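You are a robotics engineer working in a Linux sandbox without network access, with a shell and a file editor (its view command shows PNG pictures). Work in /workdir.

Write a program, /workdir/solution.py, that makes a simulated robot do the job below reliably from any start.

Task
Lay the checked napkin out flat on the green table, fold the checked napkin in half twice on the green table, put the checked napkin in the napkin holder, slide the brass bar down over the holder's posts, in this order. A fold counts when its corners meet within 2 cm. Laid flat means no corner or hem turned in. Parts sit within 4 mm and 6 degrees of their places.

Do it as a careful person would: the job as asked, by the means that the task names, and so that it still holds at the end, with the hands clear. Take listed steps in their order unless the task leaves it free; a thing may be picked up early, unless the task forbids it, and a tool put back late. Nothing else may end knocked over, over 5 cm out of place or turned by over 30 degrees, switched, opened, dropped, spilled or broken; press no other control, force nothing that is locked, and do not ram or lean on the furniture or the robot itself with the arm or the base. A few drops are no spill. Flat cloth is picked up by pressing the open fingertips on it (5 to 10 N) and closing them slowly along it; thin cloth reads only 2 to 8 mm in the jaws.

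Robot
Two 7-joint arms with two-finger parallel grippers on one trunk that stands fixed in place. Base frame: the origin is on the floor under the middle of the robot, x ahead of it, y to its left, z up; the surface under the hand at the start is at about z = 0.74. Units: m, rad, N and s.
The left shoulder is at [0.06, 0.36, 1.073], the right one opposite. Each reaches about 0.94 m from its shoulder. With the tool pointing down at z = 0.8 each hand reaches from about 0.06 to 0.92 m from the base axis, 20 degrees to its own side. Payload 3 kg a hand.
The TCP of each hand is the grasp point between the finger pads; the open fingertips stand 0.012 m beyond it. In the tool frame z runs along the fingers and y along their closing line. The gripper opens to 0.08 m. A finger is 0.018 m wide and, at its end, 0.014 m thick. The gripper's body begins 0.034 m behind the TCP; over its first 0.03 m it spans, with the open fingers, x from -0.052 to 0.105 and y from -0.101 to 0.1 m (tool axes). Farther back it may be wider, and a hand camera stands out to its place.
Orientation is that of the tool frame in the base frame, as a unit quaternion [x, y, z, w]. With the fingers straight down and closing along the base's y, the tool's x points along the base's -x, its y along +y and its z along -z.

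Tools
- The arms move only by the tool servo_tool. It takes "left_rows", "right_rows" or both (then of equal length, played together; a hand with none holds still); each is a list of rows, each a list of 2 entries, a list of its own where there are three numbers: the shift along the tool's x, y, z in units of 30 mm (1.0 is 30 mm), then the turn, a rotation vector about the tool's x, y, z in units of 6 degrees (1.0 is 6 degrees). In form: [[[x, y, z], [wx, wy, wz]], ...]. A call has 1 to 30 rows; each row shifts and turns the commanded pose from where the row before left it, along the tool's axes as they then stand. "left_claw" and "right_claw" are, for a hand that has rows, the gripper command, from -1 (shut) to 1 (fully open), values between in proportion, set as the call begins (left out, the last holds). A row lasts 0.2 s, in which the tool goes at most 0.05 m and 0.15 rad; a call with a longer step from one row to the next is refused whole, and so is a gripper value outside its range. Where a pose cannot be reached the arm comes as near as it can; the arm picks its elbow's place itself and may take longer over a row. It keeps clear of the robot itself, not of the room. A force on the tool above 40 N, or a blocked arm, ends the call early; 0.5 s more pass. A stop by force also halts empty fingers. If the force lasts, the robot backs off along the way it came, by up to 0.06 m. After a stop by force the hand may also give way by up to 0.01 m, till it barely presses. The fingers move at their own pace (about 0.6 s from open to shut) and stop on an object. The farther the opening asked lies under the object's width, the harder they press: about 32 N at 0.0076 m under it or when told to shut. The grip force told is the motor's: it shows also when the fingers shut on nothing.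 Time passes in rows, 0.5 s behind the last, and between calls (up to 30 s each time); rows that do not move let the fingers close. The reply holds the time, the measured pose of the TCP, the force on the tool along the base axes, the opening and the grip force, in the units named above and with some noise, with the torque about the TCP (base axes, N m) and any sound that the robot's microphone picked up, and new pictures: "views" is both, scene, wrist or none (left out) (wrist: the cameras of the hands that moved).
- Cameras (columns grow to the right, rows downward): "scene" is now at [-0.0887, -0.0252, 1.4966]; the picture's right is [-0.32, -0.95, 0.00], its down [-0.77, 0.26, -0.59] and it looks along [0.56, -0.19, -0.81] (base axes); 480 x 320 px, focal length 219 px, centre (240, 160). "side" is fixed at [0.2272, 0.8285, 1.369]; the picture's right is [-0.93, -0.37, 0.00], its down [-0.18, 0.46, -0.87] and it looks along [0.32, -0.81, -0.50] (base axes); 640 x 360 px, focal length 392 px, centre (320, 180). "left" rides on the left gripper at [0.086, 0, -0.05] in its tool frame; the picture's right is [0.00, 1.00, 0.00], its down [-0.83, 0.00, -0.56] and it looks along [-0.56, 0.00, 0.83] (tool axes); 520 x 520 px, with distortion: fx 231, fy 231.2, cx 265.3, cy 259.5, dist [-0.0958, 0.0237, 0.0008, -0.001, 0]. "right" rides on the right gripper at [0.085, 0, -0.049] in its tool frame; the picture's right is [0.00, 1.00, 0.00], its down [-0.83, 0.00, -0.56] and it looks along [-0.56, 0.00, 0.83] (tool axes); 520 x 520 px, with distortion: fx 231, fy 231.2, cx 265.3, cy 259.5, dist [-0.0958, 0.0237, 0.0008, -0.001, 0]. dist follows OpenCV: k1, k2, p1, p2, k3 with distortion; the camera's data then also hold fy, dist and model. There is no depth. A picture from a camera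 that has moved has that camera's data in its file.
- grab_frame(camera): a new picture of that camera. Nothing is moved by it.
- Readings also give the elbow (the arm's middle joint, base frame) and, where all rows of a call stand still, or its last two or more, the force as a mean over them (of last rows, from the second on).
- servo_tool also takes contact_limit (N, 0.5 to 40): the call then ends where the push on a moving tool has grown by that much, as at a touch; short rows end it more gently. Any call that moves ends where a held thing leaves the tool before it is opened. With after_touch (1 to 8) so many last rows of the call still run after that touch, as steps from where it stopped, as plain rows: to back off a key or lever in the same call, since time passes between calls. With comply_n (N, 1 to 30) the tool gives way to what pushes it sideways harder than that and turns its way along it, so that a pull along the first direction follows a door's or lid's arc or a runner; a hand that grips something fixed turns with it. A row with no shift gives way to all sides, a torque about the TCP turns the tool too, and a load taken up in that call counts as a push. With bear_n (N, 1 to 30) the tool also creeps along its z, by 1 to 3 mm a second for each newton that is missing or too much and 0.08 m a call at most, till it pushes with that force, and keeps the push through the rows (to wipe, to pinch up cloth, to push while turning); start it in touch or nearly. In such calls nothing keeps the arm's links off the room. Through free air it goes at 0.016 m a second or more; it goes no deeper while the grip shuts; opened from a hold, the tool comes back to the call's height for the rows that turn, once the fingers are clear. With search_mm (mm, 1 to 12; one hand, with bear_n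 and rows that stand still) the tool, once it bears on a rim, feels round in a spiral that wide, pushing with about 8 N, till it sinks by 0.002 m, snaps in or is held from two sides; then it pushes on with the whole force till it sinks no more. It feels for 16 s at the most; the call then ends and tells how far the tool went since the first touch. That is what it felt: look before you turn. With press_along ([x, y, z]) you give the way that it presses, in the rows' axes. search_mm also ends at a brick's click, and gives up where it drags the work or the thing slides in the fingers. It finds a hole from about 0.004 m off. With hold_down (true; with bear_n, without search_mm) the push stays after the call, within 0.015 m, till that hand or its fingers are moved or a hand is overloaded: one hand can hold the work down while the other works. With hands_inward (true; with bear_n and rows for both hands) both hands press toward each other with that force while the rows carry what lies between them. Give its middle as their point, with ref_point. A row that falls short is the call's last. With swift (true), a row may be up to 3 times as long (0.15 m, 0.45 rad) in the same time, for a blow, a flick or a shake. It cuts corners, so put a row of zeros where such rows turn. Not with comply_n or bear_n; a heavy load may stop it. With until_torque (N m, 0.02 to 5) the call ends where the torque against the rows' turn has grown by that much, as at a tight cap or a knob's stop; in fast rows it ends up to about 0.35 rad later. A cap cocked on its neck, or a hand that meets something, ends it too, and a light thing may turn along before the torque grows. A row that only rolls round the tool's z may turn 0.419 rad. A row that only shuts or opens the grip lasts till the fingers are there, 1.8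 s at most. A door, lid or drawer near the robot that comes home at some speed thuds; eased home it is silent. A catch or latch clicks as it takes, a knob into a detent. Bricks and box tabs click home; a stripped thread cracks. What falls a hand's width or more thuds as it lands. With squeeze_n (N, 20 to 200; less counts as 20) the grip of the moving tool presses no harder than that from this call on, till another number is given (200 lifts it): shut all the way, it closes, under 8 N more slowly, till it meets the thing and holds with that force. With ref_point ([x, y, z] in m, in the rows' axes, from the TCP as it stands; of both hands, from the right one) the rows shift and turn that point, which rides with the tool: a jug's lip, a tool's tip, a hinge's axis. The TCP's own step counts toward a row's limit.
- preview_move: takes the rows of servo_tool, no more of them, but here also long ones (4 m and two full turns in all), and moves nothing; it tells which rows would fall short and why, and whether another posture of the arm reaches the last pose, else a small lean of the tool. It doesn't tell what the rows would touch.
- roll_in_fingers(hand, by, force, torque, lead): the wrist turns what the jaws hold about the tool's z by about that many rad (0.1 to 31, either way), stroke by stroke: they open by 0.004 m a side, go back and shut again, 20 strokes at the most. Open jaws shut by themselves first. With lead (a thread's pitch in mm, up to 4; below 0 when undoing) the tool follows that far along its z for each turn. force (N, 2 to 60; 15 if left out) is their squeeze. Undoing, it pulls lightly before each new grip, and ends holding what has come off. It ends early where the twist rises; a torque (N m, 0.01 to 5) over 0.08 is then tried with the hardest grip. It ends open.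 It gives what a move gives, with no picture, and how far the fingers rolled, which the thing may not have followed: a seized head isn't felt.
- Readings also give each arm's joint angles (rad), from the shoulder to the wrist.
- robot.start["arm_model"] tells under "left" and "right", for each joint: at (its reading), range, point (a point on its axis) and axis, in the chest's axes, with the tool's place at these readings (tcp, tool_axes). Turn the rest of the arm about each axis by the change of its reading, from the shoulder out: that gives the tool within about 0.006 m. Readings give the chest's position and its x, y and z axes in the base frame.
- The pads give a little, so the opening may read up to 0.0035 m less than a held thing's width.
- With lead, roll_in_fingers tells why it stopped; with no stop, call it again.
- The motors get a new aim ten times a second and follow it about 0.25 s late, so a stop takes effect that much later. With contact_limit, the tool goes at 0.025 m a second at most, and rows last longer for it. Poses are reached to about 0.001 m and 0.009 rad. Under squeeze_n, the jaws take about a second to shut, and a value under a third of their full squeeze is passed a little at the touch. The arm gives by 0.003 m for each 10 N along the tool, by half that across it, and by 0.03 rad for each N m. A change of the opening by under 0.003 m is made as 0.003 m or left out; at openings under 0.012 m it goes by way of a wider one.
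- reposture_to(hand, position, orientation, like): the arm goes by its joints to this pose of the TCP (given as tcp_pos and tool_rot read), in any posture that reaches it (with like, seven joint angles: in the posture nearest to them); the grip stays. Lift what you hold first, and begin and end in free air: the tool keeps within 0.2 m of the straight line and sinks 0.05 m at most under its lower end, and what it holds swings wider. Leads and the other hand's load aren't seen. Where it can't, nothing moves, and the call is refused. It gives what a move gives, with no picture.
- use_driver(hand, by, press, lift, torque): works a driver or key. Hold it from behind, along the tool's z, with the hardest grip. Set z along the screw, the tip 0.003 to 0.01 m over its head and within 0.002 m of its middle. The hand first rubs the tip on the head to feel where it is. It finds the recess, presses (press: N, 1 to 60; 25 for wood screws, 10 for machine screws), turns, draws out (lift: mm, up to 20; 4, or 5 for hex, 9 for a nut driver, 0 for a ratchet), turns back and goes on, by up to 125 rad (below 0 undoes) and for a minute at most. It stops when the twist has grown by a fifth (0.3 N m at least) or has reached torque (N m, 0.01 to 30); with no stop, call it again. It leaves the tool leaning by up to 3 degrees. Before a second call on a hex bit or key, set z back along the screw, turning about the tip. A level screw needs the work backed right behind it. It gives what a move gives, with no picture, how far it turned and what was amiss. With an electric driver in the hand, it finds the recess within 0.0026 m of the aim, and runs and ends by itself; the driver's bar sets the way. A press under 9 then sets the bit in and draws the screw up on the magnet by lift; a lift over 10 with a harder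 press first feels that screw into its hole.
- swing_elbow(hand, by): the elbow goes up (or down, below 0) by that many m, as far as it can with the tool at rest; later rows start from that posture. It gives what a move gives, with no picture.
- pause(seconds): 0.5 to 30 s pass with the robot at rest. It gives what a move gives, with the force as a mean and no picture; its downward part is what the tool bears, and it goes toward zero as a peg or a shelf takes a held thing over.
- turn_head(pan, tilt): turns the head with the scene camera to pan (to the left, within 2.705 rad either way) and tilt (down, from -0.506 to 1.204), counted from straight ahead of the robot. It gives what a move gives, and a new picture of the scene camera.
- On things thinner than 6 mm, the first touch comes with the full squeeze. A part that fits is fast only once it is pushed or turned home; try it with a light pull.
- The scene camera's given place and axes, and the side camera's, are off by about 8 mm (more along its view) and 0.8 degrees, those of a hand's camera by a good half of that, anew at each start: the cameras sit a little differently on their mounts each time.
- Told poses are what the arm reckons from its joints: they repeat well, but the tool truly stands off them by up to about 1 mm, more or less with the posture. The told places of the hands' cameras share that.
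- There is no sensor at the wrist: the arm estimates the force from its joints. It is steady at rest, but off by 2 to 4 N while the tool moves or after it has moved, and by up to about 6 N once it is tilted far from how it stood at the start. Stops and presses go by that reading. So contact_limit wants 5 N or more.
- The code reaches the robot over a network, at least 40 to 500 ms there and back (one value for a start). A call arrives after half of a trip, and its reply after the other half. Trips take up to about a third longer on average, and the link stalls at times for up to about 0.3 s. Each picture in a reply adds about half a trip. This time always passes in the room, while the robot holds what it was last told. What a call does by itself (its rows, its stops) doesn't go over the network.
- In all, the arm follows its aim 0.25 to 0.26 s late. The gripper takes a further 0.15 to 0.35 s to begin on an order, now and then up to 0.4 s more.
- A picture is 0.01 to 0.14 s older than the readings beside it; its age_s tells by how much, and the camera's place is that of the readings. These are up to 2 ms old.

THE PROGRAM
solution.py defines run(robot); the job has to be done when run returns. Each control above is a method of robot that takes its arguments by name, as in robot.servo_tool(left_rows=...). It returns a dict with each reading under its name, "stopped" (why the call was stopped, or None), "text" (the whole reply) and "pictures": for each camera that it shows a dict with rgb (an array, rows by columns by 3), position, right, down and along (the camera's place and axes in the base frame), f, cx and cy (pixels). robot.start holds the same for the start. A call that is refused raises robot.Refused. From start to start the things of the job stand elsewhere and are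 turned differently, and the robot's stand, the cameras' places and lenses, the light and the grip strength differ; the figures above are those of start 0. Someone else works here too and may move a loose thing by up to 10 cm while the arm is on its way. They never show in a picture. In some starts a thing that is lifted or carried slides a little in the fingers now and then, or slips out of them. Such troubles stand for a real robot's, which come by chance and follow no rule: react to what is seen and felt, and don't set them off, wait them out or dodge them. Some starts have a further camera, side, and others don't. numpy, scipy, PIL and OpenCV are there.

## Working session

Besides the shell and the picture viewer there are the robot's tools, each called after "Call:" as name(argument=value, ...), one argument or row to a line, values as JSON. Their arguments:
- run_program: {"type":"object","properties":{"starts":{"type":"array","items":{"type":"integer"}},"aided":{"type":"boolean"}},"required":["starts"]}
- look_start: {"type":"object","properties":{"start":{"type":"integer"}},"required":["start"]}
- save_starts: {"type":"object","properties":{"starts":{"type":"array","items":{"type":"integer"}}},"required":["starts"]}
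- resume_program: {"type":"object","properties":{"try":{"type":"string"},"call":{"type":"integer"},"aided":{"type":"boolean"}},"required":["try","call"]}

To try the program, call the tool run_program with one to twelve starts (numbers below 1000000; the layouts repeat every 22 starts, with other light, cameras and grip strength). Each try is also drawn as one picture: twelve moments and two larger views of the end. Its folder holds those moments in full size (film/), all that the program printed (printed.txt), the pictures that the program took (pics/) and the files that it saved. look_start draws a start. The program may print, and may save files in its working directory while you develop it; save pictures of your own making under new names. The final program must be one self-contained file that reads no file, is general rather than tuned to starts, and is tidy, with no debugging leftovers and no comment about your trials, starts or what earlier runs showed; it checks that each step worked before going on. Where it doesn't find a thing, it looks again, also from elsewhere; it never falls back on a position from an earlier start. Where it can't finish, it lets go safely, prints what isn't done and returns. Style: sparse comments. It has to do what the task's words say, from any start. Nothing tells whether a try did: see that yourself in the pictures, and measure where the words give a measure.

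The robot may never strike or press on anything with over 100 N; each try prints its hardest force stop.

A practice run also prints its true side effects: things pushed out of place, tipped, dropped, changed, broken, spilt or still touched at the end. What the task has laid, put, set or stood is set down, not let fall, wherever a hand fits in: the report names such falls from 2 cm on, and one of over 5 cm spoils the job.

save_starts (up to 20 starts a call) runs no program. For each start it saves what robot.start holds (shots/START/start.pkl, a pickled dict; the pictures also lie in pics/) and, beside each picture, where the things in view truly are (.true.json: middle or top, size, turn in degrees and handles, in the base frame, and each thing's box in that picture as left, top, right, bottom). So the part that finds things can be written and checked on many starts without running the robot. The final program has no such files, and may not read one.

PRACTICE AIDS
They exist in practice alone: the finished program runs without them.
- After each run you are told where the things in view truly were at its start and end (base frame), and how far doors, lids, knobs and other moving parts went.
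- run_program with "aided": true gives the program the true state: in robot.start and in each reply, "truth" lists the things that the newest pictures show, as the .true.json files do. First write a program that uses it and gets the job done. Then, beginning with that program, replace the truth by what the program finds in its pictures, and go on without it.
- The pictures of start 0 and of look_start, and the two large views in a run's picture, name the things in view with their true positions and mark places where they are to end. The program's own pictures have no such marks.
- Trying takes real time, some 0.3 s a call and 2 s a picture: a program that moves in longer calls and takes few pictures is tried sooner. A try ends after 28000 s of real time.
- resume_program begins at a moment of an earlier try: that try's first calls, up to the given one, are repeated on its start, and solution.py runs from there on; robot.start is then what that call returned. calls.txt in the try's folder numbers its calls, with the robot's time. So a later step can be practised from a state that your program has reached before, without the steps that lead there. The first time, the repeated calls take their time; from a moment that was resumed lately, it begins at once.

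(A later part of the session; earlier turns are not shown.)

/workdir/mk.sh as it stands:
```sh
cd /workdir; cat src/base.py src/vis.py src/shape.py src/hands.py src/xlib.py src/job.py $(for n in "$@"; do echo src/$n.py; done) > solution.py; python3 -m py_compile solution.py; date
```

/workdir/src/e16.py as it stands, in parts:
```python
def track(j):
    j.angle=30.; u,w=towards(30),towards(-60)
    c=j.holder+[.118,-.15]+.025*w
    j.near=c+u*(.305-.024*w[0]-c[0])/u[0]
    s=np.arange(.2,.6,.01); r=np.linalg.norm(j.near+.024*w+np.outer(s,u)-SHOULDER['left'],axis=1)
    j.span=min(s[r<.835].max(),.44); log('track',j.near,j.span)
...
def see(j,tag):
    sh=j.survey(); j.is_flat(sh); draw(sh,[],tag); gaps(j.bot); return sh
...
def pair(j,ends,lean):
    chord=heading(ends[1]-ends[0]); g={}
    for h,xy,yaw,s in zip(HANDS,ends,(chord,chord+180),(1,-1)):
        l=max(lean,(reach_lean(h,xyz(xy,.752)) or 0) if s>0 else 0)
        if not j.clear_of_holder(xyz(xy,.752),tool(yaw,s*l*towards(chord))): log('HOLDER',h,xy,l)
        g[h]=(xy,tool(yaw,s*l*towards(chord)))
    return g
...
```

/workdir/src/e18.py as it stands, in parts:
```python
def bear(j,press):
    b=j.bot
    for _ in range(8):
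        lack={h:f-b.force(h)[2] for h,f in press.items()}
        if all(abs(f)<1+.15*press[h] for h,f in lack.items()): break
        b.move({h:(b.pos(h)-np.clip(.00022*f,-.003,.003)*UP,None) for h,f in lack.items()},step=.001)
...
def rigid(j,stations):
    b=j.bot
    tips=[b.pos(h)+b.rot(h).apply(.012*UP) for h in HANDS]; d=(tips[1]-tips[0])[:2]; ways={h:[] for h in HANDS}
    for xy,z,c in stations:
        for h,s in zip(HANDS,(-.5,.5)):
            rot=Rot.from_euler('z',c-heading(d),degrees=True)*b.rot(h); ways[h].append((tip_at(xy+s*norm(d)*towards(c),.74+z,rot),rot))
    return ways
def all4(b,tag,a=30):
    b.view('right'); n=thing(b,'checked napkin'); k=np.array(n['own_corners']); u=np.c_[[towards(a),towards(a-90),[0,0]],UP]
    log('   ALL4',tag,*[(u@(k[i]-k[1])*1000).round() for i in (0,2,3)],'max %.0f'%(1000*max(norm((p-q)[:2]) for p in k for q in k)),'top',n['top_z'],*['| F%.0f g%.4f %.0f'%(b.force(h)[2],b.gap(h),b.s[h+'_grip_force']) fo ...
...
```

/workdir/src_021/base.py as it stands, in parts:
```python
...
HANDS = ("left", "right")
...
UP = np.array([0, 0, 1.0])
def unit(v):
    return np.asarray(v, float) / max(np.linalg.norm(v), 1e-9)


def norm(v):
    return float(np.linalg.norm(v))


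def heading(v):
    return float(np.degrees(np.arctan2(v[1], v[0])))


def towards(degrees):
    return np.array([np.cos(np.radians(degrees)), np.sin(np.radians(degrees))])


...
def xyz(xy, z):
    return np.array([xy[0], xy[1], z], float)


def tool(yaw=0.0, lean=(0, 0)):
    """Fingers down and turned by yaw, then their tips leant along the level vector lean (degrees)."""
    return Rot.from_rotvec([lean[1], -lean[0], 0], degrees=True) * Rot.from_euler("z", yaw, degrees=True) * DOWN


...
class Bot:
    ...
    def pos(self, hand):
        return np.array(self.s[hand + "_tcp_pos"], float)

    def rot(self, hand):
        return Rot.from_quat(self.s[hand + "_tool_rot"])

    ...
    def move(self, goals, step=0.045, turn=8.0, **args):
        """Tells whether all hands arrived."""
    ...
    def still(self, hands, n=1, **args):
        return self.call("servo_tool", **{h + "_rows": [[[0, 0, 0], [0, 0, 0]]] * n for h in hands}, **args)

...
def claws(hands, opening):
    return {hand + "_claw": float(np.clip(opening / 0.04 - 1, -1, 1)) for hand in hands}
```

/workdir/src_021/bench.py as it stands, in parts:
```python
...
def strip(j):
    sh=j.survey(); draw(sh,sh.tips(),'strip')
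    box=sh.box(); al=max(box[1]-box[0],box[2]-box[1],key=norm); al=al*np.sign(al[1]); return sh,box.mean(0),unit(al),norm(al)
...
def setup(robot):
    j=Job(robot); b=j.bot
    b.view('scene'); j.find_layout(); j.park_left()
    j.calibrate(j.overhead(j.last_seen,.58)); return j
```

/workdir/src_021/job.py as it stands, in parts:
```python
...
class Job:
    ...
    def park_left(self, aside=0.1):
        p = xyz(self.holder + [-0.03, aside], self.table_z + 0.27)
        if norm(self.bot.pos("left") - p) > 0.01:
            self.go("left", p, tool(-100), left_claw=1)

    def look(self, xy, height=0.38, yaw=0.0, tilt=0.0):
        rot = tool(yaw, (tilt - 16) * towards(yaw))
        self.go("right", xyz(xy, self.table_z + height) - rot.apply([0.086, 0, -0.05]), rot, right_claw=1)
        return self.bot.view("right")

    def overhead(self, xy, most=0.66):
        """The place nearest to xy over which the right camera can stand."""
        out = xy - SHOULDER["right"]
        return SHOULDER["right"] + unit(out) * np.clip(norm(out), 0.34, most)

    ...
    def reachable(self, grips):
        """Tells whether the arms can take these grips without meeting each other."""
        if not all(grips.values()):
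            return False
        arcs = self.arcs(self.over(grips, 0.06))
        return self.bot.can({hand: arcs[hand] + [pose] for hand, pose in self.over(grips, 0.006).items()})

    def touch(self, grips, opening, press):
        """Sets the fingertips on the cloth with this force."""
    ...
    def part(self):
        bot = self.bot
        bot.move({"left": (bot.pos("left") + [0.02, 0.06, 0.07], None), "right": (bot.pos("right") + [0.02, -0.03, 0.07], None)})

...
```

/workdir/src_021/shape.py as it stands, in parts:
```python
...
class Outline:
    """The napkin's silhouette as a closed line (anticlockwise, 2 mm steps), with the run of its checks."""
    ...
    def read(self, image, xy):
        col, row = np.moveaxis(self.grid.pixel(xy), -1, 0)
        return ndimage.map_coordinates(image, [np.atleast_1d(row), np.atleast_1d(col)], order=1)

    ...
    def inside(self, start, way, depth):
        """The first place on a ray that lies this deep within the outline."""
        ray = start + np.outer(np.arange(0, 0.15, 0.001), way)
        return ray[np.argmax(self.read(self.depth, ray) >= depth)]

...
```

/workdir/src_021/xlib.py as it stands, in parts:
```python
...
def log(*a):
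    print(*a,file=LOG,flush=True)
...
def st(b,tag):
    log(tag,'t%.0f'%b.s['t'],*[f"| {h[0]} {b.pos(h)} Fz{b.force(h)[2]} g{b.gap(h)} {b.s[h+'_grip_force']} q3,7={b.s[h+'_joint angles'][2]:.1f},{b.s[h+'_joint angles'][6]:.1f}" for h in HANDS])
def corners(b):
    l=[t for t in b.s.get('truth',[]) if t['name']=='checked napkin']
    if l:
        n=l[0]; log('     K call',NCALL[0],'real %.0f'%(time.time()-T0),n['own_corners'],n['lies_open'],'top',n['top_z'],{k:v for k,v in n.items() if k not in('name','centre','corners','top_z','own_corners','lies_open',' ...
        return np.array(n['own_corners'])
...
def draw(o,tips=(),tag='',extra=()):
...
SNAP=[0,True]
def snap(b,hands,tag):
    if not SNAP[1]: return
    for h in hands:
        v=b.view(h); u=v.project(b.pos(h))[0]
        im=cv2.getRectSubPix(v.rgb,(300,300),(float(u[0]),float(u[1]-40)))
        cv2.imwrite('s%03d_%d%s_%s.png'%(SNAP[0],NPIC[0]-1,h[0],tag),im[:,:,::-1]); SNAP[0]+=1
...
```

```bash
cd /workdir && cat src/xlib.py src/bench.py src/e16.py src/e18.py src/e17.py
```

```text
import time
np.set_printoptions(precision=3,suppress=True,linewidth=250,legacy='1.25')
T0=time.time()
LOG=open('log.txt','w')
def log(*a):
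    print(*a,file=LOG,flush=True)
TRUTH={}
def thing(b,name):
    for t in b.s.get('truth',[]): TRUTH[t['name']]=t
    return TRUTH.get(name)
def st(b,tag):
    log(tag,'t%.0f'%b.s['t'],*[f"| {h[0]} {b.pos(h)} Fz{b.force(h)[2]} g{b.gap(h)} {b.s[h+'_grip_force']} q3,7={b.s[h+'_joint angles'][2]:.1f},{b.s[h+'_joint angles'][6]:.1f}" for h in HANDS])
def corners(b):
    l=[t for t in b.s.get('truth',[]) if t['name']=='checked napkin']
    if l:
        n=l[0]; log('     K call',NCALL[0],'real %.0f'%(time.time()-T0),n['own_corners'],n['lies_open'],'top',n['top_z'],{k:v for k,v in n.items() if k not in('name','centre','corners','top_z','own_corners','lies_open','box')} or '')
        return np.array(n['own_corners'])
_call=Bot.call
NCALL=[0]
def _logged(self,name,**a):
    r=_call(self,name,**a); NCALL[0]+=1
    extra=[l for l in r['text'].split('\n') if not l.startswith(('t:','left_','right_','chest','head','left joints allow','right joints allow','stops so far'))]
    if extra and name!='grab_frame': log('   !!',NCALL[0],name,r['t'],' / '.join(extra)[:300])
    return r
Bot.call=_logged
NPIC=[0]
def draw(o,tips=(),tag='',extra=()):
    im=o.rgb.astype(np.uint8).copy()
    for t in tips:
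        c=tuple(o.grid.pixel(t['at']).round().astype(int).tolist())
        cv2.circle(im,c,4,(0,0,255) if t['score']>.3 else (255,255,0),1); cv2.putText(im,'%.0f'%(100*t['score']),(c[0]+5,c[1]),0,.6,(0,0,0),2)
    for p in extra: cv2.drawMarker(im,tuple(o.grid.pixel(p).round().astype(int).tolist()),(0,255,255),0,9,1)
    r,c=o.grid.pixel(o.centre)[::-1]
    im=cv2.getRectSubPix(im,(380,380),(float(c),float(r)))
    cv2.imwrite('d%02d_%s.png'%(NPIC[0],tag),im[:,:,::-1]); NPIC[0]+=1
SNAP=[0,True]
def snap(b,hands,tag):
    if not SNAP[1]: return
    for h in hands:
        v=b.view(h); u=v.project(b.pos(h))[0]
        im=cv2.getRectSubPix(v.rgb,(300,300),(float(u[0]),float(u[1]-40)))
        cv2.imwrite('s%03d_%d%s_%s.png'%(SNAP[0],NPIC[0]-1,h[0],tag),im[:,:,::-1]); SNAP[0]+=1
def scene(b):
    if SNAP[1]:
        cv2.imwrite('h%03d_%d.png'%(SNAP[0],NPIC[0]-1),b.view('scene').rgb[:,:,::-1]); SNAP[0]+=1
def bench(j,xy,closing,opening,press,follow=0,tilt=0,tag=''):
    """closing: heading toward the outer finger"""
    b=j.bot; c=towards(closing); H=['right']
    rot=tool(either_way('right',xy,closing),-tilt*c)
    j.travel({'right':(tip_at(xy,.79,rot),rot)},**claws(H,opening))
    b.move({'right':(tip_at(xy,.745,rot),rot)},step=.015)
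    b.still(H,5,bear_n=press); st(b,tag+' bear'); snap(b,H,tag+'bear')
    if follow:
        for o in np.arange(opening-.012,.005,-.012):
            b.move({'right':[(b.pos('right')-xyz(.006*follow*c,0)*k/3,None) for k in (1,2,3,3)]},bear_n=press,**claws(H,o)); st(b,'  %.3f'%o)
        snap(b,H,tag+'mid')
    b.still(H,1,bear_n=press,**claws(H,0)); st(b,'shut'); snap(b,H,tag+'shut')
    p=b.pos('right')
    b.move({'right':(p+.05*UP,None)},step=.0125); st(b,'lift'); snap(b,H,tag+'lift')
    b.move({'right':(p+.003*UP,None)},step=.0125)
    b.still(H,1,**claws(H,opening)); b.move({'right':(p+.05*UP,None)},step=.025); snap(b,H,tag+'free')
def strip(j):
    sh=j.survey(); draw(sh,sh.tips(),'strip')
    box=sh.box(); al=max(box[1]-box[0],box[2]-box[1],key=norm); al=al*np.sign(al[1]); return sh,box.mean(0),unit(al),norm(al)
def edge(sh,c,d):
    s=np.arange(0,.25,.001); return c+d*s[np.argmax(sh.read(sh.depth,c+np.outer(s,d))<0)]
def setup(robot):
    j=Job(robot); b=j.bot
    b.view('scene'); j.find_layout(); j.park_left()
    j.calibrate(j.overhead(j.last_seen,.58)); return j
def track(j):
    j.angle=30.; u,w=towards(30),towards(-60)
    c=j.holder+[.118,-.15]+.025*w
    j.near=c+u*(.305-.024*w[0]-c[0])/u[0]
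    s=np.arange(.2,.6,.01); r=np.linalg.norm(j.near+.024*w+np.outer(s,u)-SHOULDER['left'],axis=1)
    j.span=min(s[r<.835].max(),.44); log('track',j.near,j.span)
def lay(j,sh,body,flip=1,inset=.04):
    b=j.bot; u,w,across=towards(j.angle),towards(j.angle-90),j.angle-90
    log('=== LAY',body,flip)
    c=j.corners(sh); a,e=(c[0],c[1]) if body>0 else (c[3],c[2])
    along=unit(e-a); inward=towards(heading(along)+90)*body
    grips=j.double_grip(sh,[a+.024*along+inset*inward,e-.024*along+inset*inward])
    if not j.reachable(grips): log('no grips',grips,a,e); return False
    if not j.pinch(grips): return False
    j.raise_taut(.3,.32); body*=flip
    T=j.span
    way=((0,.3),(.025,.265),(.22,.075),(.3,.04),(T-.03,.025),(T,.008))
    stations=[(j.near+.024*w+(T-s if body>0 else s)*u,z,across) for s,z in way]
    log('ok',j.carry(stations[:1],step=.035)); st(b,'hang')
    log('ok',j.carry(stations[1:],step=.025)); st(b,'laid')
    j.let_go(HANDS,away=-body*u)
    j.last_seen=j.near+SIDE/2*w+(.15 if body>0 else T-.15)*u
    return True
def drag(j,sh,body,d):
    c=j.corners(sh); a,e=(c[3],c[2]) if body>0 else (c[0],c[1])
    out=towards(heading(e-a)+90)*body; xy=sh.inside((a+e)/2+.03*out,-out,.016)
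    g=j.grip('right',xy,either_way('right',xy,heading(e-a)))
    j.stroke({'right':g},{'right':d*out}); j.last_seen=sh.centre+.8*d*out
def see(j,tag):
    sh=j.survey(); j.is_flat(sh); draw(sh,[],tag); gaps(j.bot); return sh
def gaps(b,tag='',look=False):
    if look: b.view('right')
    n=thing(b,'checked napkin'); k=np.array(n['own_corners']); u=np.c_[[towards(30),towards(-60),[0,0]],UP]
    log('   GAPS',tag,{(i,m):(u@(k[i]-k[m])*1000).round().tolist() for i in range(4) for m in range(i) if norm(k[i]-k[m])<.1},'top',n['top_z'])
def profile(j,xy,yaw,tag):
    rot=tool(yaw,22*towards(yaw+180))
    j.go('right',xyz(xy,.80)-xyz(.06*towards(yaw),0),rot,right_claw=1); v=j.bot.view('right')
    cv2.imwrite('p%d_%s.png'%(SNAP[0],tag),v.rgb[:330,:,::-1]); SNAP[0]+=1


def pair(j,ends,lean):
    chord=heading(ends[1]-ends[0]); g={}
    for h,xy,yaw,s in zip(HANDS,ends,(chord,chord+180),(1,-1)):
        l=max(lean,(reach_lean(h,xyz(xy,.752)) or 0) if s>0 else 0)
        if not j.clear_of_holder(xyz(xy,.752),tool(yaw,s*l*towards(chord))): log('HOLDER',h,xy,l)
        g[h]=(xy,tool(yaw,s*l*towards(chord)))
    return g
def release(j,fwd,opening=.02):
    b=j.bot; fwd=xyz(fwd,0); snap(b,HANDS,'down')
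    b.still(HANDS,1,**claws(HANDS,opening))
    b.move({h:[(b.pos(h)+.035*fwd+.003*UP,None),(b.pos(h)+.04*fwd+.05*UP,None)] for h in HANDS},step=.02); snap(b,HANDS,'free'); j.part()
def fold(j,grips,press,opening):
    b=j.bot; u,w,across=towards(j.angle),towards(j.angle-90),j.angle-90
    log('=== FOLD',j.reachable(grips))
    if not j.pinch(grips,opening,press): return False
    top=j.near+.04*w+.40*u
    chord=heading(b.pos('right')-b.pos('left'))
    j.carry([(grips['left'][0],.17,chord),(top,.17,across)],step=.03); st(b,'hang'); snap(b,HANDS,'hang'); gaps(b)
    j.carry([(top-s*u,z,across) for s,z in ((.025,.135),(.11,.05),(.16,.022),(.2,.01))],step=.02); st(b,'laid')
    release(j,-u)
    j.last_seen=top-.14*u+.4*(grips['right'][0]-grips['left'][0])
    return True
def turn_strip(j,sh):
    b=j.bot; u,w=towards(j.angle),towards(j.angle-90)
    c=j.corners(sh); along=unit(c[1]-c[0]); inward=towards(heading(along)+90)
    xy=sh.inside((c[0]+c[1])/2-.03*inward,inward,.012)
    yaw=heading(inward); rot=tool(yaw+(180 if 0 else 0))
    goal=j.near+.27*u+(.012+.02)*w; spin=wrap(j.angle-90-yaw)
    rot=tool(yaw+180 if abs(wrap(yaw+spin/2+180-40))<abs(wrap(yaw+spin/2-40)) else yaw)
    j.park_left(.3)
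    j.touch({'right':(xy,rot)},.08,10); st(b,'press'); snap(b,['right'],'press')
    z=b.pos('right')[2]
    b.move({'right':(xyz(goal,z),tool(yaw_lean(rot)[0]+spin))},step=.01,turn=5,bear_n=10); st(b,'turned'); snap(b,['right'],'turned')
    b.move({'right':(b.pos('right')+.05*UP,None)},step=.025)
    j.last_seen=goal+.08*w
def stow(j,sh):
    b=j.bot; c=j.corners(sh); along=unit(c[1]-c[0]); inward=towards(heading(along)+90)
    ends=[sh.inside(p-.03*inward,inward,0)+.016*inward for p in (c[0]+.014*along,c[1]-.018*along)]
    grips=pair(j,ends,17); log('=== STOW',j.reachable(grips),ends)
    if not j.pinch(grips,.05,12,anchor=inward): return
    half=norm(ends[1]-ends[0])/2
    at=lambda x,z:(j.holder+[x,half],z+.016,-90)
    j.carry([(ends[0],.27,heading(along)),at(.06,.254)],step=.03); st(b,'over'); snap(b,HANDS,'over'); gaps(b)
    j.carry([at(.085,.16),at(.07,.13),at(-.01,.06),at(-.06,.038)],step=.02); st(b,'laid')
    b.still(HANDS,1,**claws(HANDS,.025)); snap(b,HANDS,'open')
    b.move({h:(b.pos(h)+.07*UP,None) for h in HANDS},step=.02); j.part(); j.park_left(.4)
    v=j.look(j.holder,.3,yaw=0); corners(b); gaps(b); draw(Outline(v,j.holder,.76),[],'in')
def folds(j,sh):
    SNAP[1]=True
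    c=j.corners(sh); l,r=(c[0]+c[3])/2,(c[1]+c[2])/2; along=unit(r-l)
    k=np.array(thing(j.bot,'checked napkin')['own_corners'])[:,:2]; log('mid',l,r,(k+np.roll(k,1,0))/2)
    if not fold(j,j.double_grip(None,[l+.02*along,r-.02*along],slack=(0,)),8,.06): return
    sh=see(j,'fold1'); turn_strip(j,sh); sh=see(j,'turned')
    c=j.corners(sh); l,r=(c[0]+c[3])/2,(c[1]+c[2])/2; along=unit(r-l)
    ends=[sh.inside(l-.03*along,along,.012),sh.inside(r+.03*along,-along,.018)]
    if not fold(j,pair(j,ends,17),17,.06): return
    sh=see(j,'fold2'); stow(j,sh)
def bear(j,press):
    b=j.bot
    for _ in range(8):
        lack={h:f-b.force(h)[2] for h,f in press.items()}
        if all(abs(f)<1+.15*press[h] for h,f in lack.items()): break
        b.move({h:(b.pos(h)-np.clip(.00022*f,-.003,.003)*UP,None) for h,f in lack.items()},step=.001)
def slow_pinch(j,grips,opening,press,anchor=None):
    b=j.bot
    if not j.touch(grips,opening,min(press.values())): return False
    bear(j,press); st(b,'bear'); snap(b,grips,'bear')
    for o in list(np.arange(opening-.01,.011,-.01))+[0]:
        if anchor is None: b.still(grips,1,**claws(grips,o))
        else: b.move({h:[(b.pos(h)+xyz(s*anchor,0),None) for s in (.0015,.003,.005,.005)] for h in grips},**claws(grips,o))
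        st(b,' o%.3f'%o)
        if o: bear(j,press)
    st(b,'shut'); gaps(b,'shut',1); snap(b,grips,'shut')
    b.move({h:(b.pos(h)+.03*UP,None) for h in grips},step=.01,**claws(grips,0)); st(b,'shut lift')
    return True
def shove(j,sh,goal,axis):
    b=j.bot; H=['right']
    box=sh.box(); al=max(box[1]-box[0],box[2]-box[1],key=norm); xy=box.mean(0)
    by=wrap(axis-heading(al)-30,180)+30; by*=1.06
    yaw=either_way('right',xy,heading(al)+by/2)-by/2
    j.touch({'right':(xy,tool(yaw))},.08,10); st(b,'press')
    b.move({'right':(xyz(goal,b.pos('right')[2]),tool(yaw+by))},step=.008,turn=4,bear_n=10); st(b,'turned')
    b.move({'right':(b.pos('right')+.05*UP,None)},step=.025); j.last_seen=goal
def lay_fold(j,left,off):
    b=j.bot; u,w,across=towards(j.angle),towards(j.angle-90),j.angle-90
    top=j.near+off*w+.42*u
    chord=heading(b.pos('right')-b.pos('left'))
    def way(stations):
        tips=[b.pos(h)+b.rot(h).apply(.012*UP) for h in HANDS]; d=(tips[1]-tips[0])[:2]; ways={h:[] for h in HANDS}
        for xy,z,c in stations:
            for h,p in zip(HANDS,(xy,xy+norm(d)*towards(c))):
                rot=Rot.from_euler('z',c-heading(d),degrees=True)*b.rot(h); ways[h].append((tip_at(p,.74+z,rot),rot))
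        return ways
    j.way=way
    log('ok',b.move(way([(left,.19,chord),(top,.19,across)]),step=.03)); st(b,'hang'); b.call('pause',seconds=1); slip(b,'hang'); snap(b,HANDS,'hang')
    log('ok',b.move(way([(top-s*u,z,across) for s,z in ((.03,.155),(.09,.11),(.17,.06),(.22,.035),(.25,.022),(.27,.014))]),step=.02)); slip(b,'laid'); snap(b,HANDS,'down')
    b.still(HANDS,3,**claws(HANDS,.04))
    b.move({h:(b.pos(h)+.05*UP,None) for h in HANDS},step=.02); j.part()
    j.last_seen=top-.2*u+.07*w
def fold2(j,sh):
    c=j.corners(sh); l,r=(c[0]+c[3])/2,(c[1]+c[2])/2; along=unit(r-l)
    ends=[sh.inside(l-.03*along,along,0)+.022*along,sh.inside(r+.03*along,-along,0)-.012*along]
    g=pair(j,ends,17); log('=== FOLD2',j.reachable(g),ends,norm(ends[1]-ends[0]))
    slow_pinch(j,g,.07,dict(left=18,right=12)); lay_fold(j,ends[0],.045)
def place_strip(j,sh):
    y=j.holder[1]-.27; p=np.array([.06+np.sqrt(.8**2-(y-.36)**2),y])
    shove(j,sh,p+.06*towards(-60),30)
def slip(b,tag):
    b.view('right'); k=np.array(thing(b,'checked napkin')['own_corners']); u=np.c_[[towards(30),towards(-60),[0,0]],UP]
    log('   SLIP',tag,*[(u@(k[i]-k[m])*1000).round() for i,m in((0,1),(3,2),(1,2))],*['| F%.0f g%.4f %.0f'%(b.force(h)[2],b.gap(h),b.s[h+'_grip_force']) for h in HANDS])
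def fold2(j,sh,inl=.022,inr=.012,opening=.07,press=dict(left=18,right=12),order=(HANDS,),taut=0,step=.01):
    b=j.bot; SNAP[1]=False
    c=j.corners(sh); l,r=(c[0]+c[3])/2,(c[1]+c[2])/2; along=unit(r-l)
    ends=[sh.inside(l-.03*along,along,0)+inl*along,sh.inside(r+.03*along,-along,0)-inr*along]
    g=pair(j,ends,17); log('=== FOLD2',j.reachable(g),ends,norm(ends[1]-ends[0]))
    j.touch(g,opening,3)
    for hs in order:
        p={h:press[h] for h in hs}; bear(j,p); slip(b,'bear')
        for o in list(np.arange(opening-step,.009,-step))+[0]:
            b.still(hs,1,**claws(hs,o)); slip(b,'o%.3f'%o)
            if o: bear(j,p)
        b.still(hs,3,**claws(hs,0)); slip(b,'again')
        bear(j,{h:3 for h in hs}); b.still(hs,3,**claws(hs,0)); slip(b,'eased')
    b.move({h:(b.pos(h)+.03*UP,None) for h in HANDS},step=.01); slip(b,'lift')
    if taut: b.move({'right':(b.pos('right')+xyz(taut*along,0),None)}); slip(b,'taut')
    SNAP[1]=True; lay_fold(j,ends[0],.045)
def fold2(j,sh,inl=.022,inr=.012,opening=.08,press=dict(left=14,right=10),until=.04,rise=.004,step=.01,lay=True):
    b=j.bot; SNAP[1]=False
    c=j.corners(sh); l,r=(c[0]+c[3])/2,(c[1]+c[2])/2; along=unit(r-l)
    ends=[sh.inside(l-.03*along,along,0)+inl*along,sh.inside(r+.03*along,-along,0)-inr*along]
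    g=pair(j,ends,17); log('=== FOLD2',j.reachable(g),ends,norm(ends[1]-ends[0]))
    j.touch(g,opening,5); bear(j,press); slip(b,'bear')
    for o in np.arange(opening-step,until-.001,-step):
        b.still(HANDS,1,**claws(HANDS,o)); slip(b,'o%.3f'%o)
    SNAP[1]=True; snap(b,['left'],'gathered')
    b.move({h:(b.pos(h)+(rise+.0003*press[h])*UP,None) for h in HANDS},step=.003); slip(b,'eased'); snap(b,['left'],'eased')
    for o in (.02,.01,0):
        b.still(HANDS,1,**claws(HANDS,o)); slip(b,'o%.3f'%o)
    snap(b,['left'],'shut')
    b.move({h:(b.pos(h)+.03*UP,None) for h in HANDS},step=.01); slip(b,'lift')
    lay_fold(j,ends[0],.045)
def fold2(j,sh,inl=.022,inr=.012,press=dict(left=14,right=10),plan=()):
    b=j.bot; SNAP[1]=False
    c=j.corners(sh); l,r=(c[0]+c[3])/2,(c[1]+c[2])/2; along=unit(r-l)
    ends=[sh.inside(l-.03*along,along,0)+inl*along,sh.inside(r+.03*along,-along,0)-inr*along]
    g=pair(j,ends,17); log('=== FOLD2',j.reachable(g),ends,norm(ends[1]-ends[0]))
    j.touch(g,.08,5); bear(j,press); slip(b,'bear'); SNAP[1]=True
    for o in plan:
        if o=='s': snap(b,['left'],'%.3f'%b.gap('left')); continue
        if o=='b': bear(j,press); continue
        if isinstance(o,tuple): b.move({h:(b.pos(h)+o[0]*UP,None) for h in HANDS},step=.003); slip(b,'rise'); continue
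        b.still(HANDS,1,**claws(HANDS,o))
        if o<.045: slip(b,'o%.3f'%o)
    b.move({h:(b.pos(h)+.03*UP,None) for h in HANDS},step=.01); slip(b,'lift'); snap(b,['left'],'lift')
    lay_fold(j,ends[0],.045)
def rigid(j,stations):
    b=j.bot
    tips=[b.pos(h)+b.rot(h).apply(.012*UP) for h in HANDS]; d=(tips[1]-tips[0])[:2]; ways={h:[] for h in HANDS}
    for xy,z,c in stations:
        for h,s in zip(HANDS,(-.5,.5)):
            rot=Rot.from_euler('z',c-heading(d),degrees=True)*b.rot(h); ways[h].append((tip_at(xy+s*norm(d)*towards(c),.74+z,rot),rot))
    return ways
def all4(b,tag,a=30):
    b.view('right'); n=thing(b,'checked napkin'); k=np.array(n['own_corners']); u=np.c_[[towards(a),towards(a-90),[0,0]],UP]
    log('   ALL4',tag,*[(u@(k[i]-k[1])*1000).round() for i in (0,2,3)],'max %.0f'%(1000*max(norm((p-q)[:2]) for p in k for q in k)),'top',n['top_z'],*['| F%.0f g%.4f %.0f'%(b.force(h)[2],b.gap(h),b.s[h+'_grip_force']) for h in HANDS])
def stow(j,sh,over=.034,out=.004,press=dict(left=12,right=10)):
    b=j.bot; c=j.corners(sh); along=unit(c[1]-c[0]); inward=towards(heading(along)+90); opening=over+out
    ends=[sh.inside(p-.03*inward,inward,0)+(opening/2-out)*inward for p in (c[0]+.02*along,c[1]-.014*along)]
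    g=pair(j,ends,17); log('=== STOW',j.reachable(g),ends,norm(ends[1]-ends[0]))
    j.touch(g,opening,5); bear(j,press); all4(b,'bear'); snap(b,HANDS,'bear')
    last=opening
    for o in np.r_[np.arange(opening-.008,.011,-.008),0]:
        d=(last-max(o,.004))/2; last=o
        b.move({h:[(b.pos(h)-xyz(s*d*inward,0),None) for s in (.3,.7,1,1)] for h in HANDS},**claws(HANDS,o)); all4(b,'%.3f'%o)
        if .011<o<.025: snap(b,['left'],'%.3f'%o)
    snap(b,HANDS,'shut')
    m=(ends[0]+ends[1])/2
    b.move(rigid(j,[(m+.02*inward,.03,heading(along)),(m+.12*inward,.17,heading(along)),(m+.12*inward,.27,heading(along)),(j.holder+[.1,0],.27,-90)]),step=.025); all4(b,'over',0); snap(b,HANDS,'over')
    at=lambda x,z:(j.holder+[x,0],z+.016,-90)
    b.move(rigid(j,[at(.1,.165),at(.085,.145),at(.04,.11),at(-.03,.055),at(-.055,.03),at(-.072,.016)]),step=.02); all4(b,'laid',0); snap(b,HANDS,'down')
    b.still(HANDS,2,**claws(HANDS,.025))
    b.move({h:(b.pos(h)+.08*UP,None) for h in HANDS},step=.02); j.part(); j.park_left(.4)
    v=j.look(j.holder,.3,yaw=0); corners(b); all4(b,'end',0); draw(Outline(v,j.holder,.76),[],'in')
def stow(j,sh,stub=.014,opening=.06,press=dict(left=16,right=12)):
    b=j.bot; c=j.corners(sh); along=unit(c[1]-c[0]); inward=towards(heading(along)+90)
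    ends=[sh.inside(p-.03*inward,inward,0)+(opening/2+stub)*inward for p in (c[0]+.022*along,c[1]-.014*along)]
    g=pair(j,ends,17); log('=== STOW',j.reachable(g),ends,norm(ends[1]-ends[0]))
    j.touch(g,opening,5); bear(j,press); all4(b,'bear'); snap(b,HANDS,'bear')
    for o in (.05,.04,.03,.024,.018,.013,0):
        b.still(HANDS,1,**claws(HANDS,o))
        if o in(.03,.018,0): all4(b,'%.3f'%o); snap(b,['left'],'%.3f'%o)
    m=(ends[0]+ends[1])/2
    b.move(rigid(j,[(m+.01*inward,.03,heading(along)),(m+.06*inward,.11,heading(along)),(m+.06*inward,.2,heading(along)),(j.holder+[.07,0],.2,-90)]),step=.025); all4(b,'over',0); snap(b,HANDS,'over')
    at=lambda x,z:(j.holder+[x,0],z+.016,-90)
    b.move(rigid(j,[at(.07,.105),at(.05,.08),at(-.02,.045),at(-.052,.025)]),step=.015); all4(b,'laid',0); snap(b,HANDS,'laid')
    b.move(rigid(j,[at(-.04,.012),at(-.036,.007)]),step=.005); bear(j,dict(left=7,right=7)); all4(b,'down',0); snap(b,HANDS,'down')
    for o in (.015,.03,.045,.06,.068): b.still(HANDS,1,**claws(HANDS,o))
    all4(b,'open',0); snap(b,HANDS,'open')
    b.move({h:(b.pos(h)+.08*UP,None) for h in HANDS},step=.02); j.part(); j.park_left(.4)
    v=j.look(j.holder,.3,yaw=0); corners(b); all4(b,'end',0); draw(Outline(v,j.holder,.76,(.4,.4)),[],'in')
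def run(robot):
    j=setup(robot); b=j.bot; track(j); SNAP[1]=False
    sh=see(j,'pre'); SNAP[1]=True
    stow(j,sh)
```

```bash
cd /workdir && ls runs/038_start2 runs/039_start2 runs/040_start2 | head -100; grep -E "ALL4|GAPS|SLIP" runs/038_start2/log.txt runs/039_start2/log.txt | cut -c1-220; cat mo.py; python3 mo.py v/a.png 5 300 $(ls -tr runs/039_start2/[dsph][0-9]*.png)
```

```text
runs/038_start2:
calls.txt
d00_pre.png
d01_b.png
film
film.png
log.txt
pics
printed.txt
s000_0l_0.030.png
s001_0l_0.017.png
s002_0l_0.013.png
s003_0l_0.004.png
s004_0l_lift.png
s005_0l_hang.png
s006_0r_hang.png
s007_0l_down.png
s008_0r_down.png
solution.py

runs/039_start2:
calls.txt
d00_pre.png
d01_in.png
film
film.png
log.txt
pics
printed.txt
s000_0l_bear.png
s001_0r_bear.png
s002_0l_0.022.png
s003_0l_0.014.png
s004_0l_shut.png
s005_0r_shut.png
s006_0l_over.png
s007_0r_over.png
s008_0l_down.png
s009_0r_down.png
solution.py

runs/040_start2:
calls.txt
d00_pre.png
d01_in.png
film
film.png
log.txt
pics
printed.txt
s000_0l_bear.png
s001_0r_bear.png
s002_0l_0.030.png
s003_0l_0.018.png
s004_0l_0.000.png
s005_0l_over.png
s006_0r_over.png
s007_0l_laid.png
s008_0r_laid.png
s009_0l_down.png
s010_0r_down.png
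s011_0l_open.png
s012_0r_open.png
solution.py
runs/038_start2/log.txt:   GAPS  {(1, 0): [8.0, -1.0, 0.0], (3, 2): [-7.0, -3.0, 11.0]} top 0.754
runs/038_start2/log.txt:   SLIP bear [-8.  2.  0.] [-7. -3. 11.] [-327.   -0.    0.] | F16 g0.0798 0 | F13 g0.0798 0
runs/038_start2/log.txt:   SLIP o0.040 [-10.   3.   0.] [-7. -2. 11.] [-289.    1.    0.] | F16 g0.0392 2 | F11 g0.0388 2
runs/038_start2/log.txt:   SLIP o0.030 [-7.  2.  0.] [-9. -2. 11.] [-283.    0.    0.] | F16 g0.0297 2 | F11 g0.0294 2
runs/038_start2/log.txt:   SLIP o0.024 [-4.  0.  0.] [-12.  -2.  11.] [-282.    1.    0.] | F16 g0.0248 0 | F12 g0.0227 2
runs/038_start2/log.txt:   SLIP o0.018 [-2. -1.  1.] [-11.  -2.  11.] [-277.    2.    0.] | F16 g0.0168 2 | F11 g0.0171 2
runs/038_start2/log.txt:   SLIP o0.013 [-1. -2.  1.] [-12.  -1.  11.] [-275.    2.    0.] | F16 g0.0126 2 | F12 g0.0123 2
runs/038_start2/log.txt:   SLIP o0.000 [-2. -1.  0.] [-15.  -3.  11.] [-271.   -1.    0.] | F16 g0.0038 9 | F11 g0.0035 43
runs/038_start2/log.txt:   SLIP lift [-2. -1.  0.] [-15.  -3.  11.] [-266.   -7.    0.] | F3 g0.0035 7 | F0 g0.0035 43
runs/038_start2/log.txt:   SLIP hang [-1. -3.  1.] [14. -4. 21.] [-21.  -8.  16.] | F2 g0.0035 7 | F1 g0.0035 43
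runs/038_start2/log.txt:   SLIP laid [-7. -5.  0.] [-16.  -6.  14.] [-21.  -6.   0.] | F4 g0.0035 7 | F2 g0.0035 42
runs/038_start2/log.txt:   GAPS  {(1, 0): [7.0, 5.0, 0.0], (2, 0): [28.0, 12.0, 0.0], (2, 1): [21.0, 6.0, 0.0], (3, 0): [12.0, 6.0, 14.0], (3, 1): [4.0, 0.0, 14.0], (3, 2): [-16.0, -6.0, 14.0]} top 0.763
runs/039_start2/log.txt:   GAPS  {(1, 0): [7.0, 5.0, 0.0], (2, 0): [28.0, 12.0, 0.0], (2, 1): [21.0, 6.0, 0.0], (3, 0): [12.0, 6.0, 14.0], (3, 1): [4.0, 0.0, 14.0], (3, 2): [-16.0, -6.0, 14.0]} top 0.763
runs/039_start2/log.txt:   ALL4 bear [-7. -5.  0.] [21.  6.  0.] [ 4.  0. 14.] max 30 top 0.762 | F10 g0.0381 0 | F9 g0.0374 0
runs/039_start2/log.txt:   ALL4 0.030 [-7. -6.  0.] [19.  4.  0.] [ 2. -1. 14.] max 27 top 0.763 | F10 g0.0297 0 | F10 g0.0311 0
runs/039_start2/log.txt:   ALL4 0.022 [-7. -6.  0.] [18.  6.  0.] [ 1.  1. 14.] max 27 top 0.765 | F10 g0.0220 1 | F8 g0.0203 1
runs/039_start2/log.txt:   ALL4 0.014 [-5. -7.  0.] [14.  8.  0.] [-5.  2. 15.] max 24 top 0.766 | F10 g0.0140 8 | F8 g0.0136 0
runs/039_start2/log.txt:   ALL4 0.000 [-2. -6.  0.] [11. 10. -1.] [-7.  3. 14.] max 21 top 0.767 | F11 g0.0101 41 | F8 g0.0035 15
runs/039_start2/log.txt:   ALL4 over [ 27. -64.  46.] [ 8. 18. 20.] [ 46. -50.  72.] max 84 top 1.028 | F2 g0.0095 38 | F1 g0.0032 14
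runs/039_start2/log.txt:   ALL4 laid [-55. -79.   2.] [-23.  28.  16.] [-44. -49.  15.] max 112 top 0.795 | F3 g0.0095 38 | F2 g0.0032 14
runs/039_start2/log.txt:   ALL4 end [-54. -78.   2.] [-22.  28.  14.] [-42. -48.  11.] max 111 top 0.792 | F2 g0.0794 0 | F2 g0.0801 0
import sys,cv2,numpy as np
# mo.py out cols size files...
out,cols,size=sys.argv[1],int(sys.argv[2]),int(sys.argv[3])
ims=[]
for f in sys.argv[4:]:
    im=cv2.imread(f)
    s=size/max(im.shape[:2]); im=cv2.resize(im,None,fx=s,fy=s,interpolation=cv2.INTER_AREA if s<1 else cv2.INTER_CUBIC)
    cv2.putText(im,f.split('/')[-1][:-4],(4,16),0,0.5,(0,255,255),1)
    ims.append(im)
H=max(i.shape[0] for i in ims);W=max(i.shape[1] for i in ims)
ims=[cv2.copyMakeBorder(i,0,H-i.shape[0],0,W-i.shape[1],cv2.BORDER_CONSTANT) for i in ims]
while len(ims)%cols: ims.append(ims[0]*0)
cv2.imwrite(out,np.vstack([np.hstack(ims[r:r+cols]) for r in range(0,len(ims),cols)]))
```

View /workdir/v/a.png

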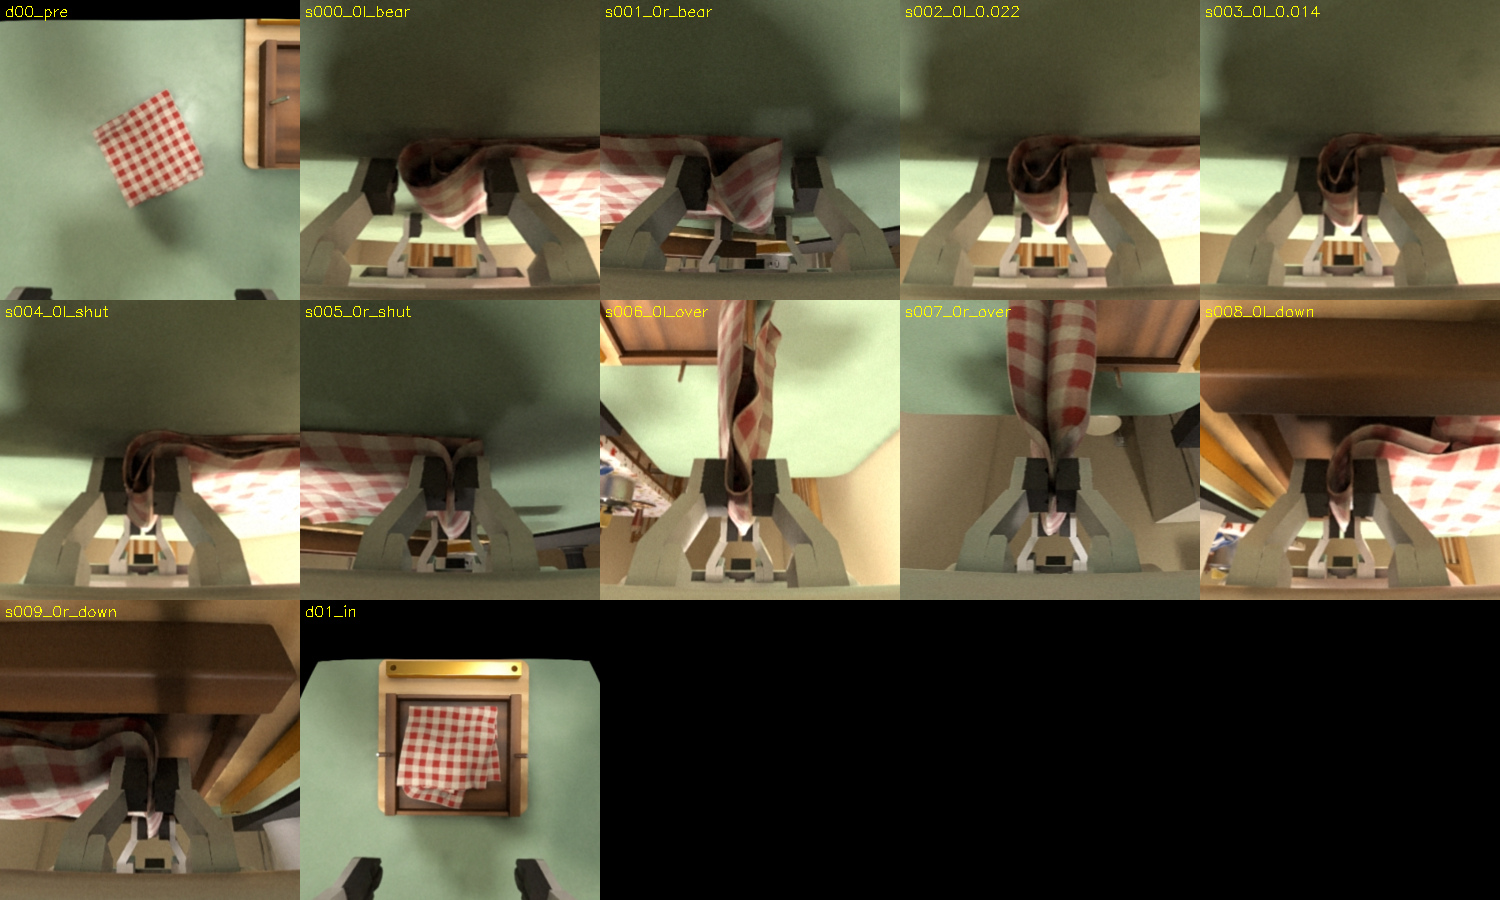

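```bash
cd /workdir && cat > src/e19.py <<'EOF'
import os
def variant():
    q=open('/workdir/queue.txt').read().strip().split('\n')
    for i,l in enumerate(q):
        try: os.close(os.open('/workdir/locks/%d'%i,os.O_CREAT|os.O_EXCL))
        except FileExistsError: continue
        log('=== VARIANT',l); return l
    return q[-1]
def plough(j,sh,over=.034,out=.004,press=dict(left=12,right=10),inl=.02,inr=.014):
    b=j.bot; c=j.corners(sh); along=unit(c[1]-c[0]); inward=towards(heading(along)+90); opening=over+out
    ends=[sh.inside(p-.03*inward,inward,0)+(opening/2-out)*inward for p in (c[0]+inl*along,c[1]-inr*along)]
    g=pair(j,ends,17); log('=== STOW',j.reachable(g),ends,norm(ends[1]-ends[0])); a=heading(inward)
    j.touch(g,opening,5); bear(j,press); all4(b,'bear',a)
    last=opening
    for o in np.r_[np.arange(opening-.008,.011,-.008),0]:
        d=(last-max(o,.004))/2; last=o
        b.move({h:[(b.pos(h)-xyz(s*d*inward,0)*-1,None) for s in (.3,.7,1,1)] for h in HANDS},**claws(HANDS,o))
        if .011<o<.02 or .027<o<.036: snap(b,['left'],'%.3f'%o)
    all4(b,'shut',a); snap(b,HANDS,'shut')
    return sum(b.pos(h)+b.rot(h).apply(.012*UP) for h in HANDS)[:2]/2,inward,heading(along)
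def finish(j,opening=.03):
    b=j.bot; all4(b,'laid',0); snap(b,['left'],'down')
    b.still(HANDS,2,**claws(HANDS,opening))
    b.move({h:(b.pos(h)+.08*UP,None) for h in HANDS},step=.02); j.part(); j.park_left(.4)
    v=j.look(j.holder,.3,yaw=0); corners(b); all4(b,'end',0); draw(Outline(v,j.holder,.76,(.4,.4)),[],'in')
def hang(j,m,inward,chord,end=-.072):
    b=j.bot
    b.move(rigid(j,[(m+.02*inward,.03,chord),(m+.10*inward,.15,chord),(m+.1*inward,.25,chord),(j.holder+[.1,0],.25,-90)]),step=.025); all4(b,'over',0); snap(b,['left'],'over')
    at=lambda x,z:(j.holder+[x,0],z+.016,-90)
    b.move(rigid(j,[at(.1,.165),at(.085,.145),at(.04,.11),at(-.03,.055),at(-.055,.03),at(end,.016)]),step=.02); finish(j)
def to_far(j,sh):
    b=j.bot; c=j.corners(sh); xy=c.mean(0); a=heading(c[3]+c[2]-c[0]-c[1]); j.park_left(.4)
    goal=j.holder+[.26,0]
    j.touch({'right':(xy,tool(a))},.08,10); z=b.pos('right')[2]
    b.move({'right':[(xyz([goal[0],max(xy[1],goal[1]-.28)],z),tool(0)),(xyz(goal,z),tool(0))]},step=.008,turn=4,bear_n=10); st(b,'turned')
    b.move({'right':(b.pos('right')+.05*UP,None)},step=.025); j.angle=0
    sh=Outline(j.look(j.overhead(goal,.7),.3),goal,.742,(.4,.4)); draw(sh,[],'far'); all4(b,'far',0); return sh
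def ramp(j,m,inward,chord,end=-.072,z=.06):
    b=j.bot; at=lambda x,z:(j.holder+[x,0],z,-90)
    b.move(rigid(j,[(m-.005*inward,.02,chord),at(.13,z),at(0,z)]),step=.015); all4(b,'ramp',0); snap(b,['left'],'ramp')
    b.move(rigid(j,[at(-.04,z),at(end,.032)]),step=.015); finish(j)
def run(robot):
    j=setup(robot); b=j.bot; track(j); SNAP[1]=False
    sh=see(j,'pre'); SNAP[1]=True
    exec(variant(),globals(),dict(j=j,b=b,sh=sh))
EOF
cat > q.sh <<'EOF'
# q.sh 'variant' ...
rm -rf /workdir/locks; mkdir /workdir/locks; printf '%s\n' "$@" > /workdir/queue.txt
EOF
cat > lastn.sh <<'EOF'
# lastn.sh runs cols size grep
fs=""
for d in $(ls -d /workdir/runs/* | tail -$1); do cd $d; echo $d; grep -E "${4:-ALL4|!!|===|HOLDER|PREVIEW|REPOST}" log.txt | cut -c1-200; grep -A12 Traceback printed.txt | tail -8
fs="$fs $(ls -tr $d/[dsph][0-9]*.png | grep -v _pre | tail -$2)"; n=$(ls $d/[dsph][0-9]*.png | grep -v _pre | wc -l); while [ $n -lt $2 ]; do fs="$fs /workdir/v/blank.png"; n=$((n+1)); done; done
python3 /workdir/mo.py /workdir/v/a.png $2 $3 $fs
EOF
python3 -c "
import cv2,numpy as np; cv2.imwrite('/workdir/v/blank.png',np.zeros((100,100,3),np.uint8))"
sh mk.sh bench e16 e18 e19; sh q.sh 'hang(j,*plough(j,sh,.055),end=-.055)' 'hang(j,*plough(j,sh,.072),end=-.045)' 'ramp(j,*plough(j,to_far(j,sh),.034))'
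```

```text
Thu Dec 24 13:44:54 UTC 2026
```

Call:
resume_program(
  try="038_start2",
  call=338,
  aided=true,
)

```text
start 2: the program ran to its end; ended at 727 s after 44 calls; force stops 0; side effects: none; picture: runs/041_start2/film.png
truly, at the start (base frame, m): checked napkin middle [0.547, -0.731, 0.76], its own corners [[0.65, -0.701, 0.741], [0.567, -0.777, 0.741], [0.573, -0.781, 0.778], [0.492, -0.62, 0.741]], 26% lying open; green table top [0.596, -0.3, 0.74], turned -90.0 degrees; napkin holder top [0.442, -0.02, 0.756], turned -90.0 degrees; brass bar middle [0.277, -0.02, 0.757], turned -90.0 degrees; napkin holder middle [0.442, -0.02, 0.784], turned -90.0 degrees; slim maple board middle [0.405, -0.02, 0.745], turned -90.0 degrees
truly, at the end (base frame, m): checked napkin middle [0.42, -0.017, 0.76], its own corners [[0.493, 0.059, 0.757], [0.497, 0.055, 0.757], [0.516, 0.045, 0.757], [0.5, 0.051, 0.771]], 25% lying open; green table top [0.596, -0.3, 0.74], turned -90.0 degrees; napkin holder top [0.442, -0.02, 0.756], turned -90.0 degrees; brass bar middle [0.277, -0.02, 0.757], turned -90.0 degrees; napkin holder middle [0.442, -0.02, 0.784], turned -90.0 degrees; slim maple board middle [0.405, -0.02, 0.745], turned -90.0 degrees
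```

Call:
resume_program(
  try="038_start2",
  call=338,
  aided=true,
)

```text
start 2: the program ran to its end; ended at 733 s after 46 calls; force stops 0; side effects: none; picture: runs/042_start2/film.png
truly, at the start (base frame, m): checked napkin middle [0.547, -0.731, 0.76], its own corners [[0.65, -0.701, 0.741], [0.567, -0.777, 0.741], [0.573, -0.781, 0.778], [0.492, -0.62, 0.741]], 26% lying open; green table top [0.596, -0.3, 0.74], turned -90.0 degrees; napkin holder top [0.442, -0.02, 0.756], turned -90.0 degrees; brass bar middle [0.277, -0.02, 0.757], turned -90.0 degrees; napkin holder middle [0.442, -0.02, 0.784], turned -90.0 degrees; slim maple board middle [0.405, -0.02, 0.745], turned -90.0 degrees
truly, at the end (base frame, m): checked napkin middle [0.41, -0.019, 0.767], its own corners [[0.465, 0.06, 0.758], [0.472, 0.052, 0.757], [0.505, 0.034, 0.757], [0.493, 0.041, 0.768]], 22% lying open; green table top [0.596, -0.3, 0.74], turned -90.0 degrees; napkin holder top [0.442, -0.02, 0.756], turned -90.0 degrees; brass bar middle [0.277, -0.02, 0.757], turned -90.0 degrees; napkin holder middle [0.442, -0.02, 0.784], turned -90.0 degrees; slim maple board middle [0.405, -0.02, 0.745], turned -90.0 degrees
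```

Call:
resume_program(
  try="038_start2",
  call=338,
  aided=true,
)

```text
start 2: the program ran to its end; ended at 747 s after 53 calls; force stops 0; side effects: none; picture: runs/043_start2/film.png
truly, at the start (base frame, m): checked napkin middle [0.547, -0.731, 0.76], its own corners [[0.65, -0.701, 0.741], [0.567, -0.777, 0.741], [0.573, -0.781, 0.778], [0.492, -0.62, 0.741]], 26% lying open; green table top [0.596, -0.3, 0.74], turned -90.0 degrees; napkin holder top [0.442, -0.02, 0.756], turned -90.0 degrees; brass bar middle [0.277, -0.02, 0.757], turned -90.0 degrees; napkin holder middle [0.442, -0.02, 0.784], turned -90.0 degrees; slim maple board middle [0.405, -0.02, 0.745], turned -90.0 degrees
truly, at the end (base frame, m): checked napkin middle [0.431, -0.013, 0.761], its own corners [[0.497, 0.083, 0.758], [0.503, 0.076, 0.757], [0.514, 0.05, 0.76], [0.498, 0.052, 0.772]], 26% lying open; green table top [0.596, -0.3, 0.74], turned -90.0 degrees; napkin holder top [0.442, -0.02, 0.756], turned -90.0 degrees; brass bar middle [0.277, -0.02, 0.757], turned -90.0 degrees; napkin holder middle [0.442, -0.02, 0.784], turned -90.0 degrees; slim maple board middle [0.405, -0.02, 0.745], turned -90.0 degrees
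```

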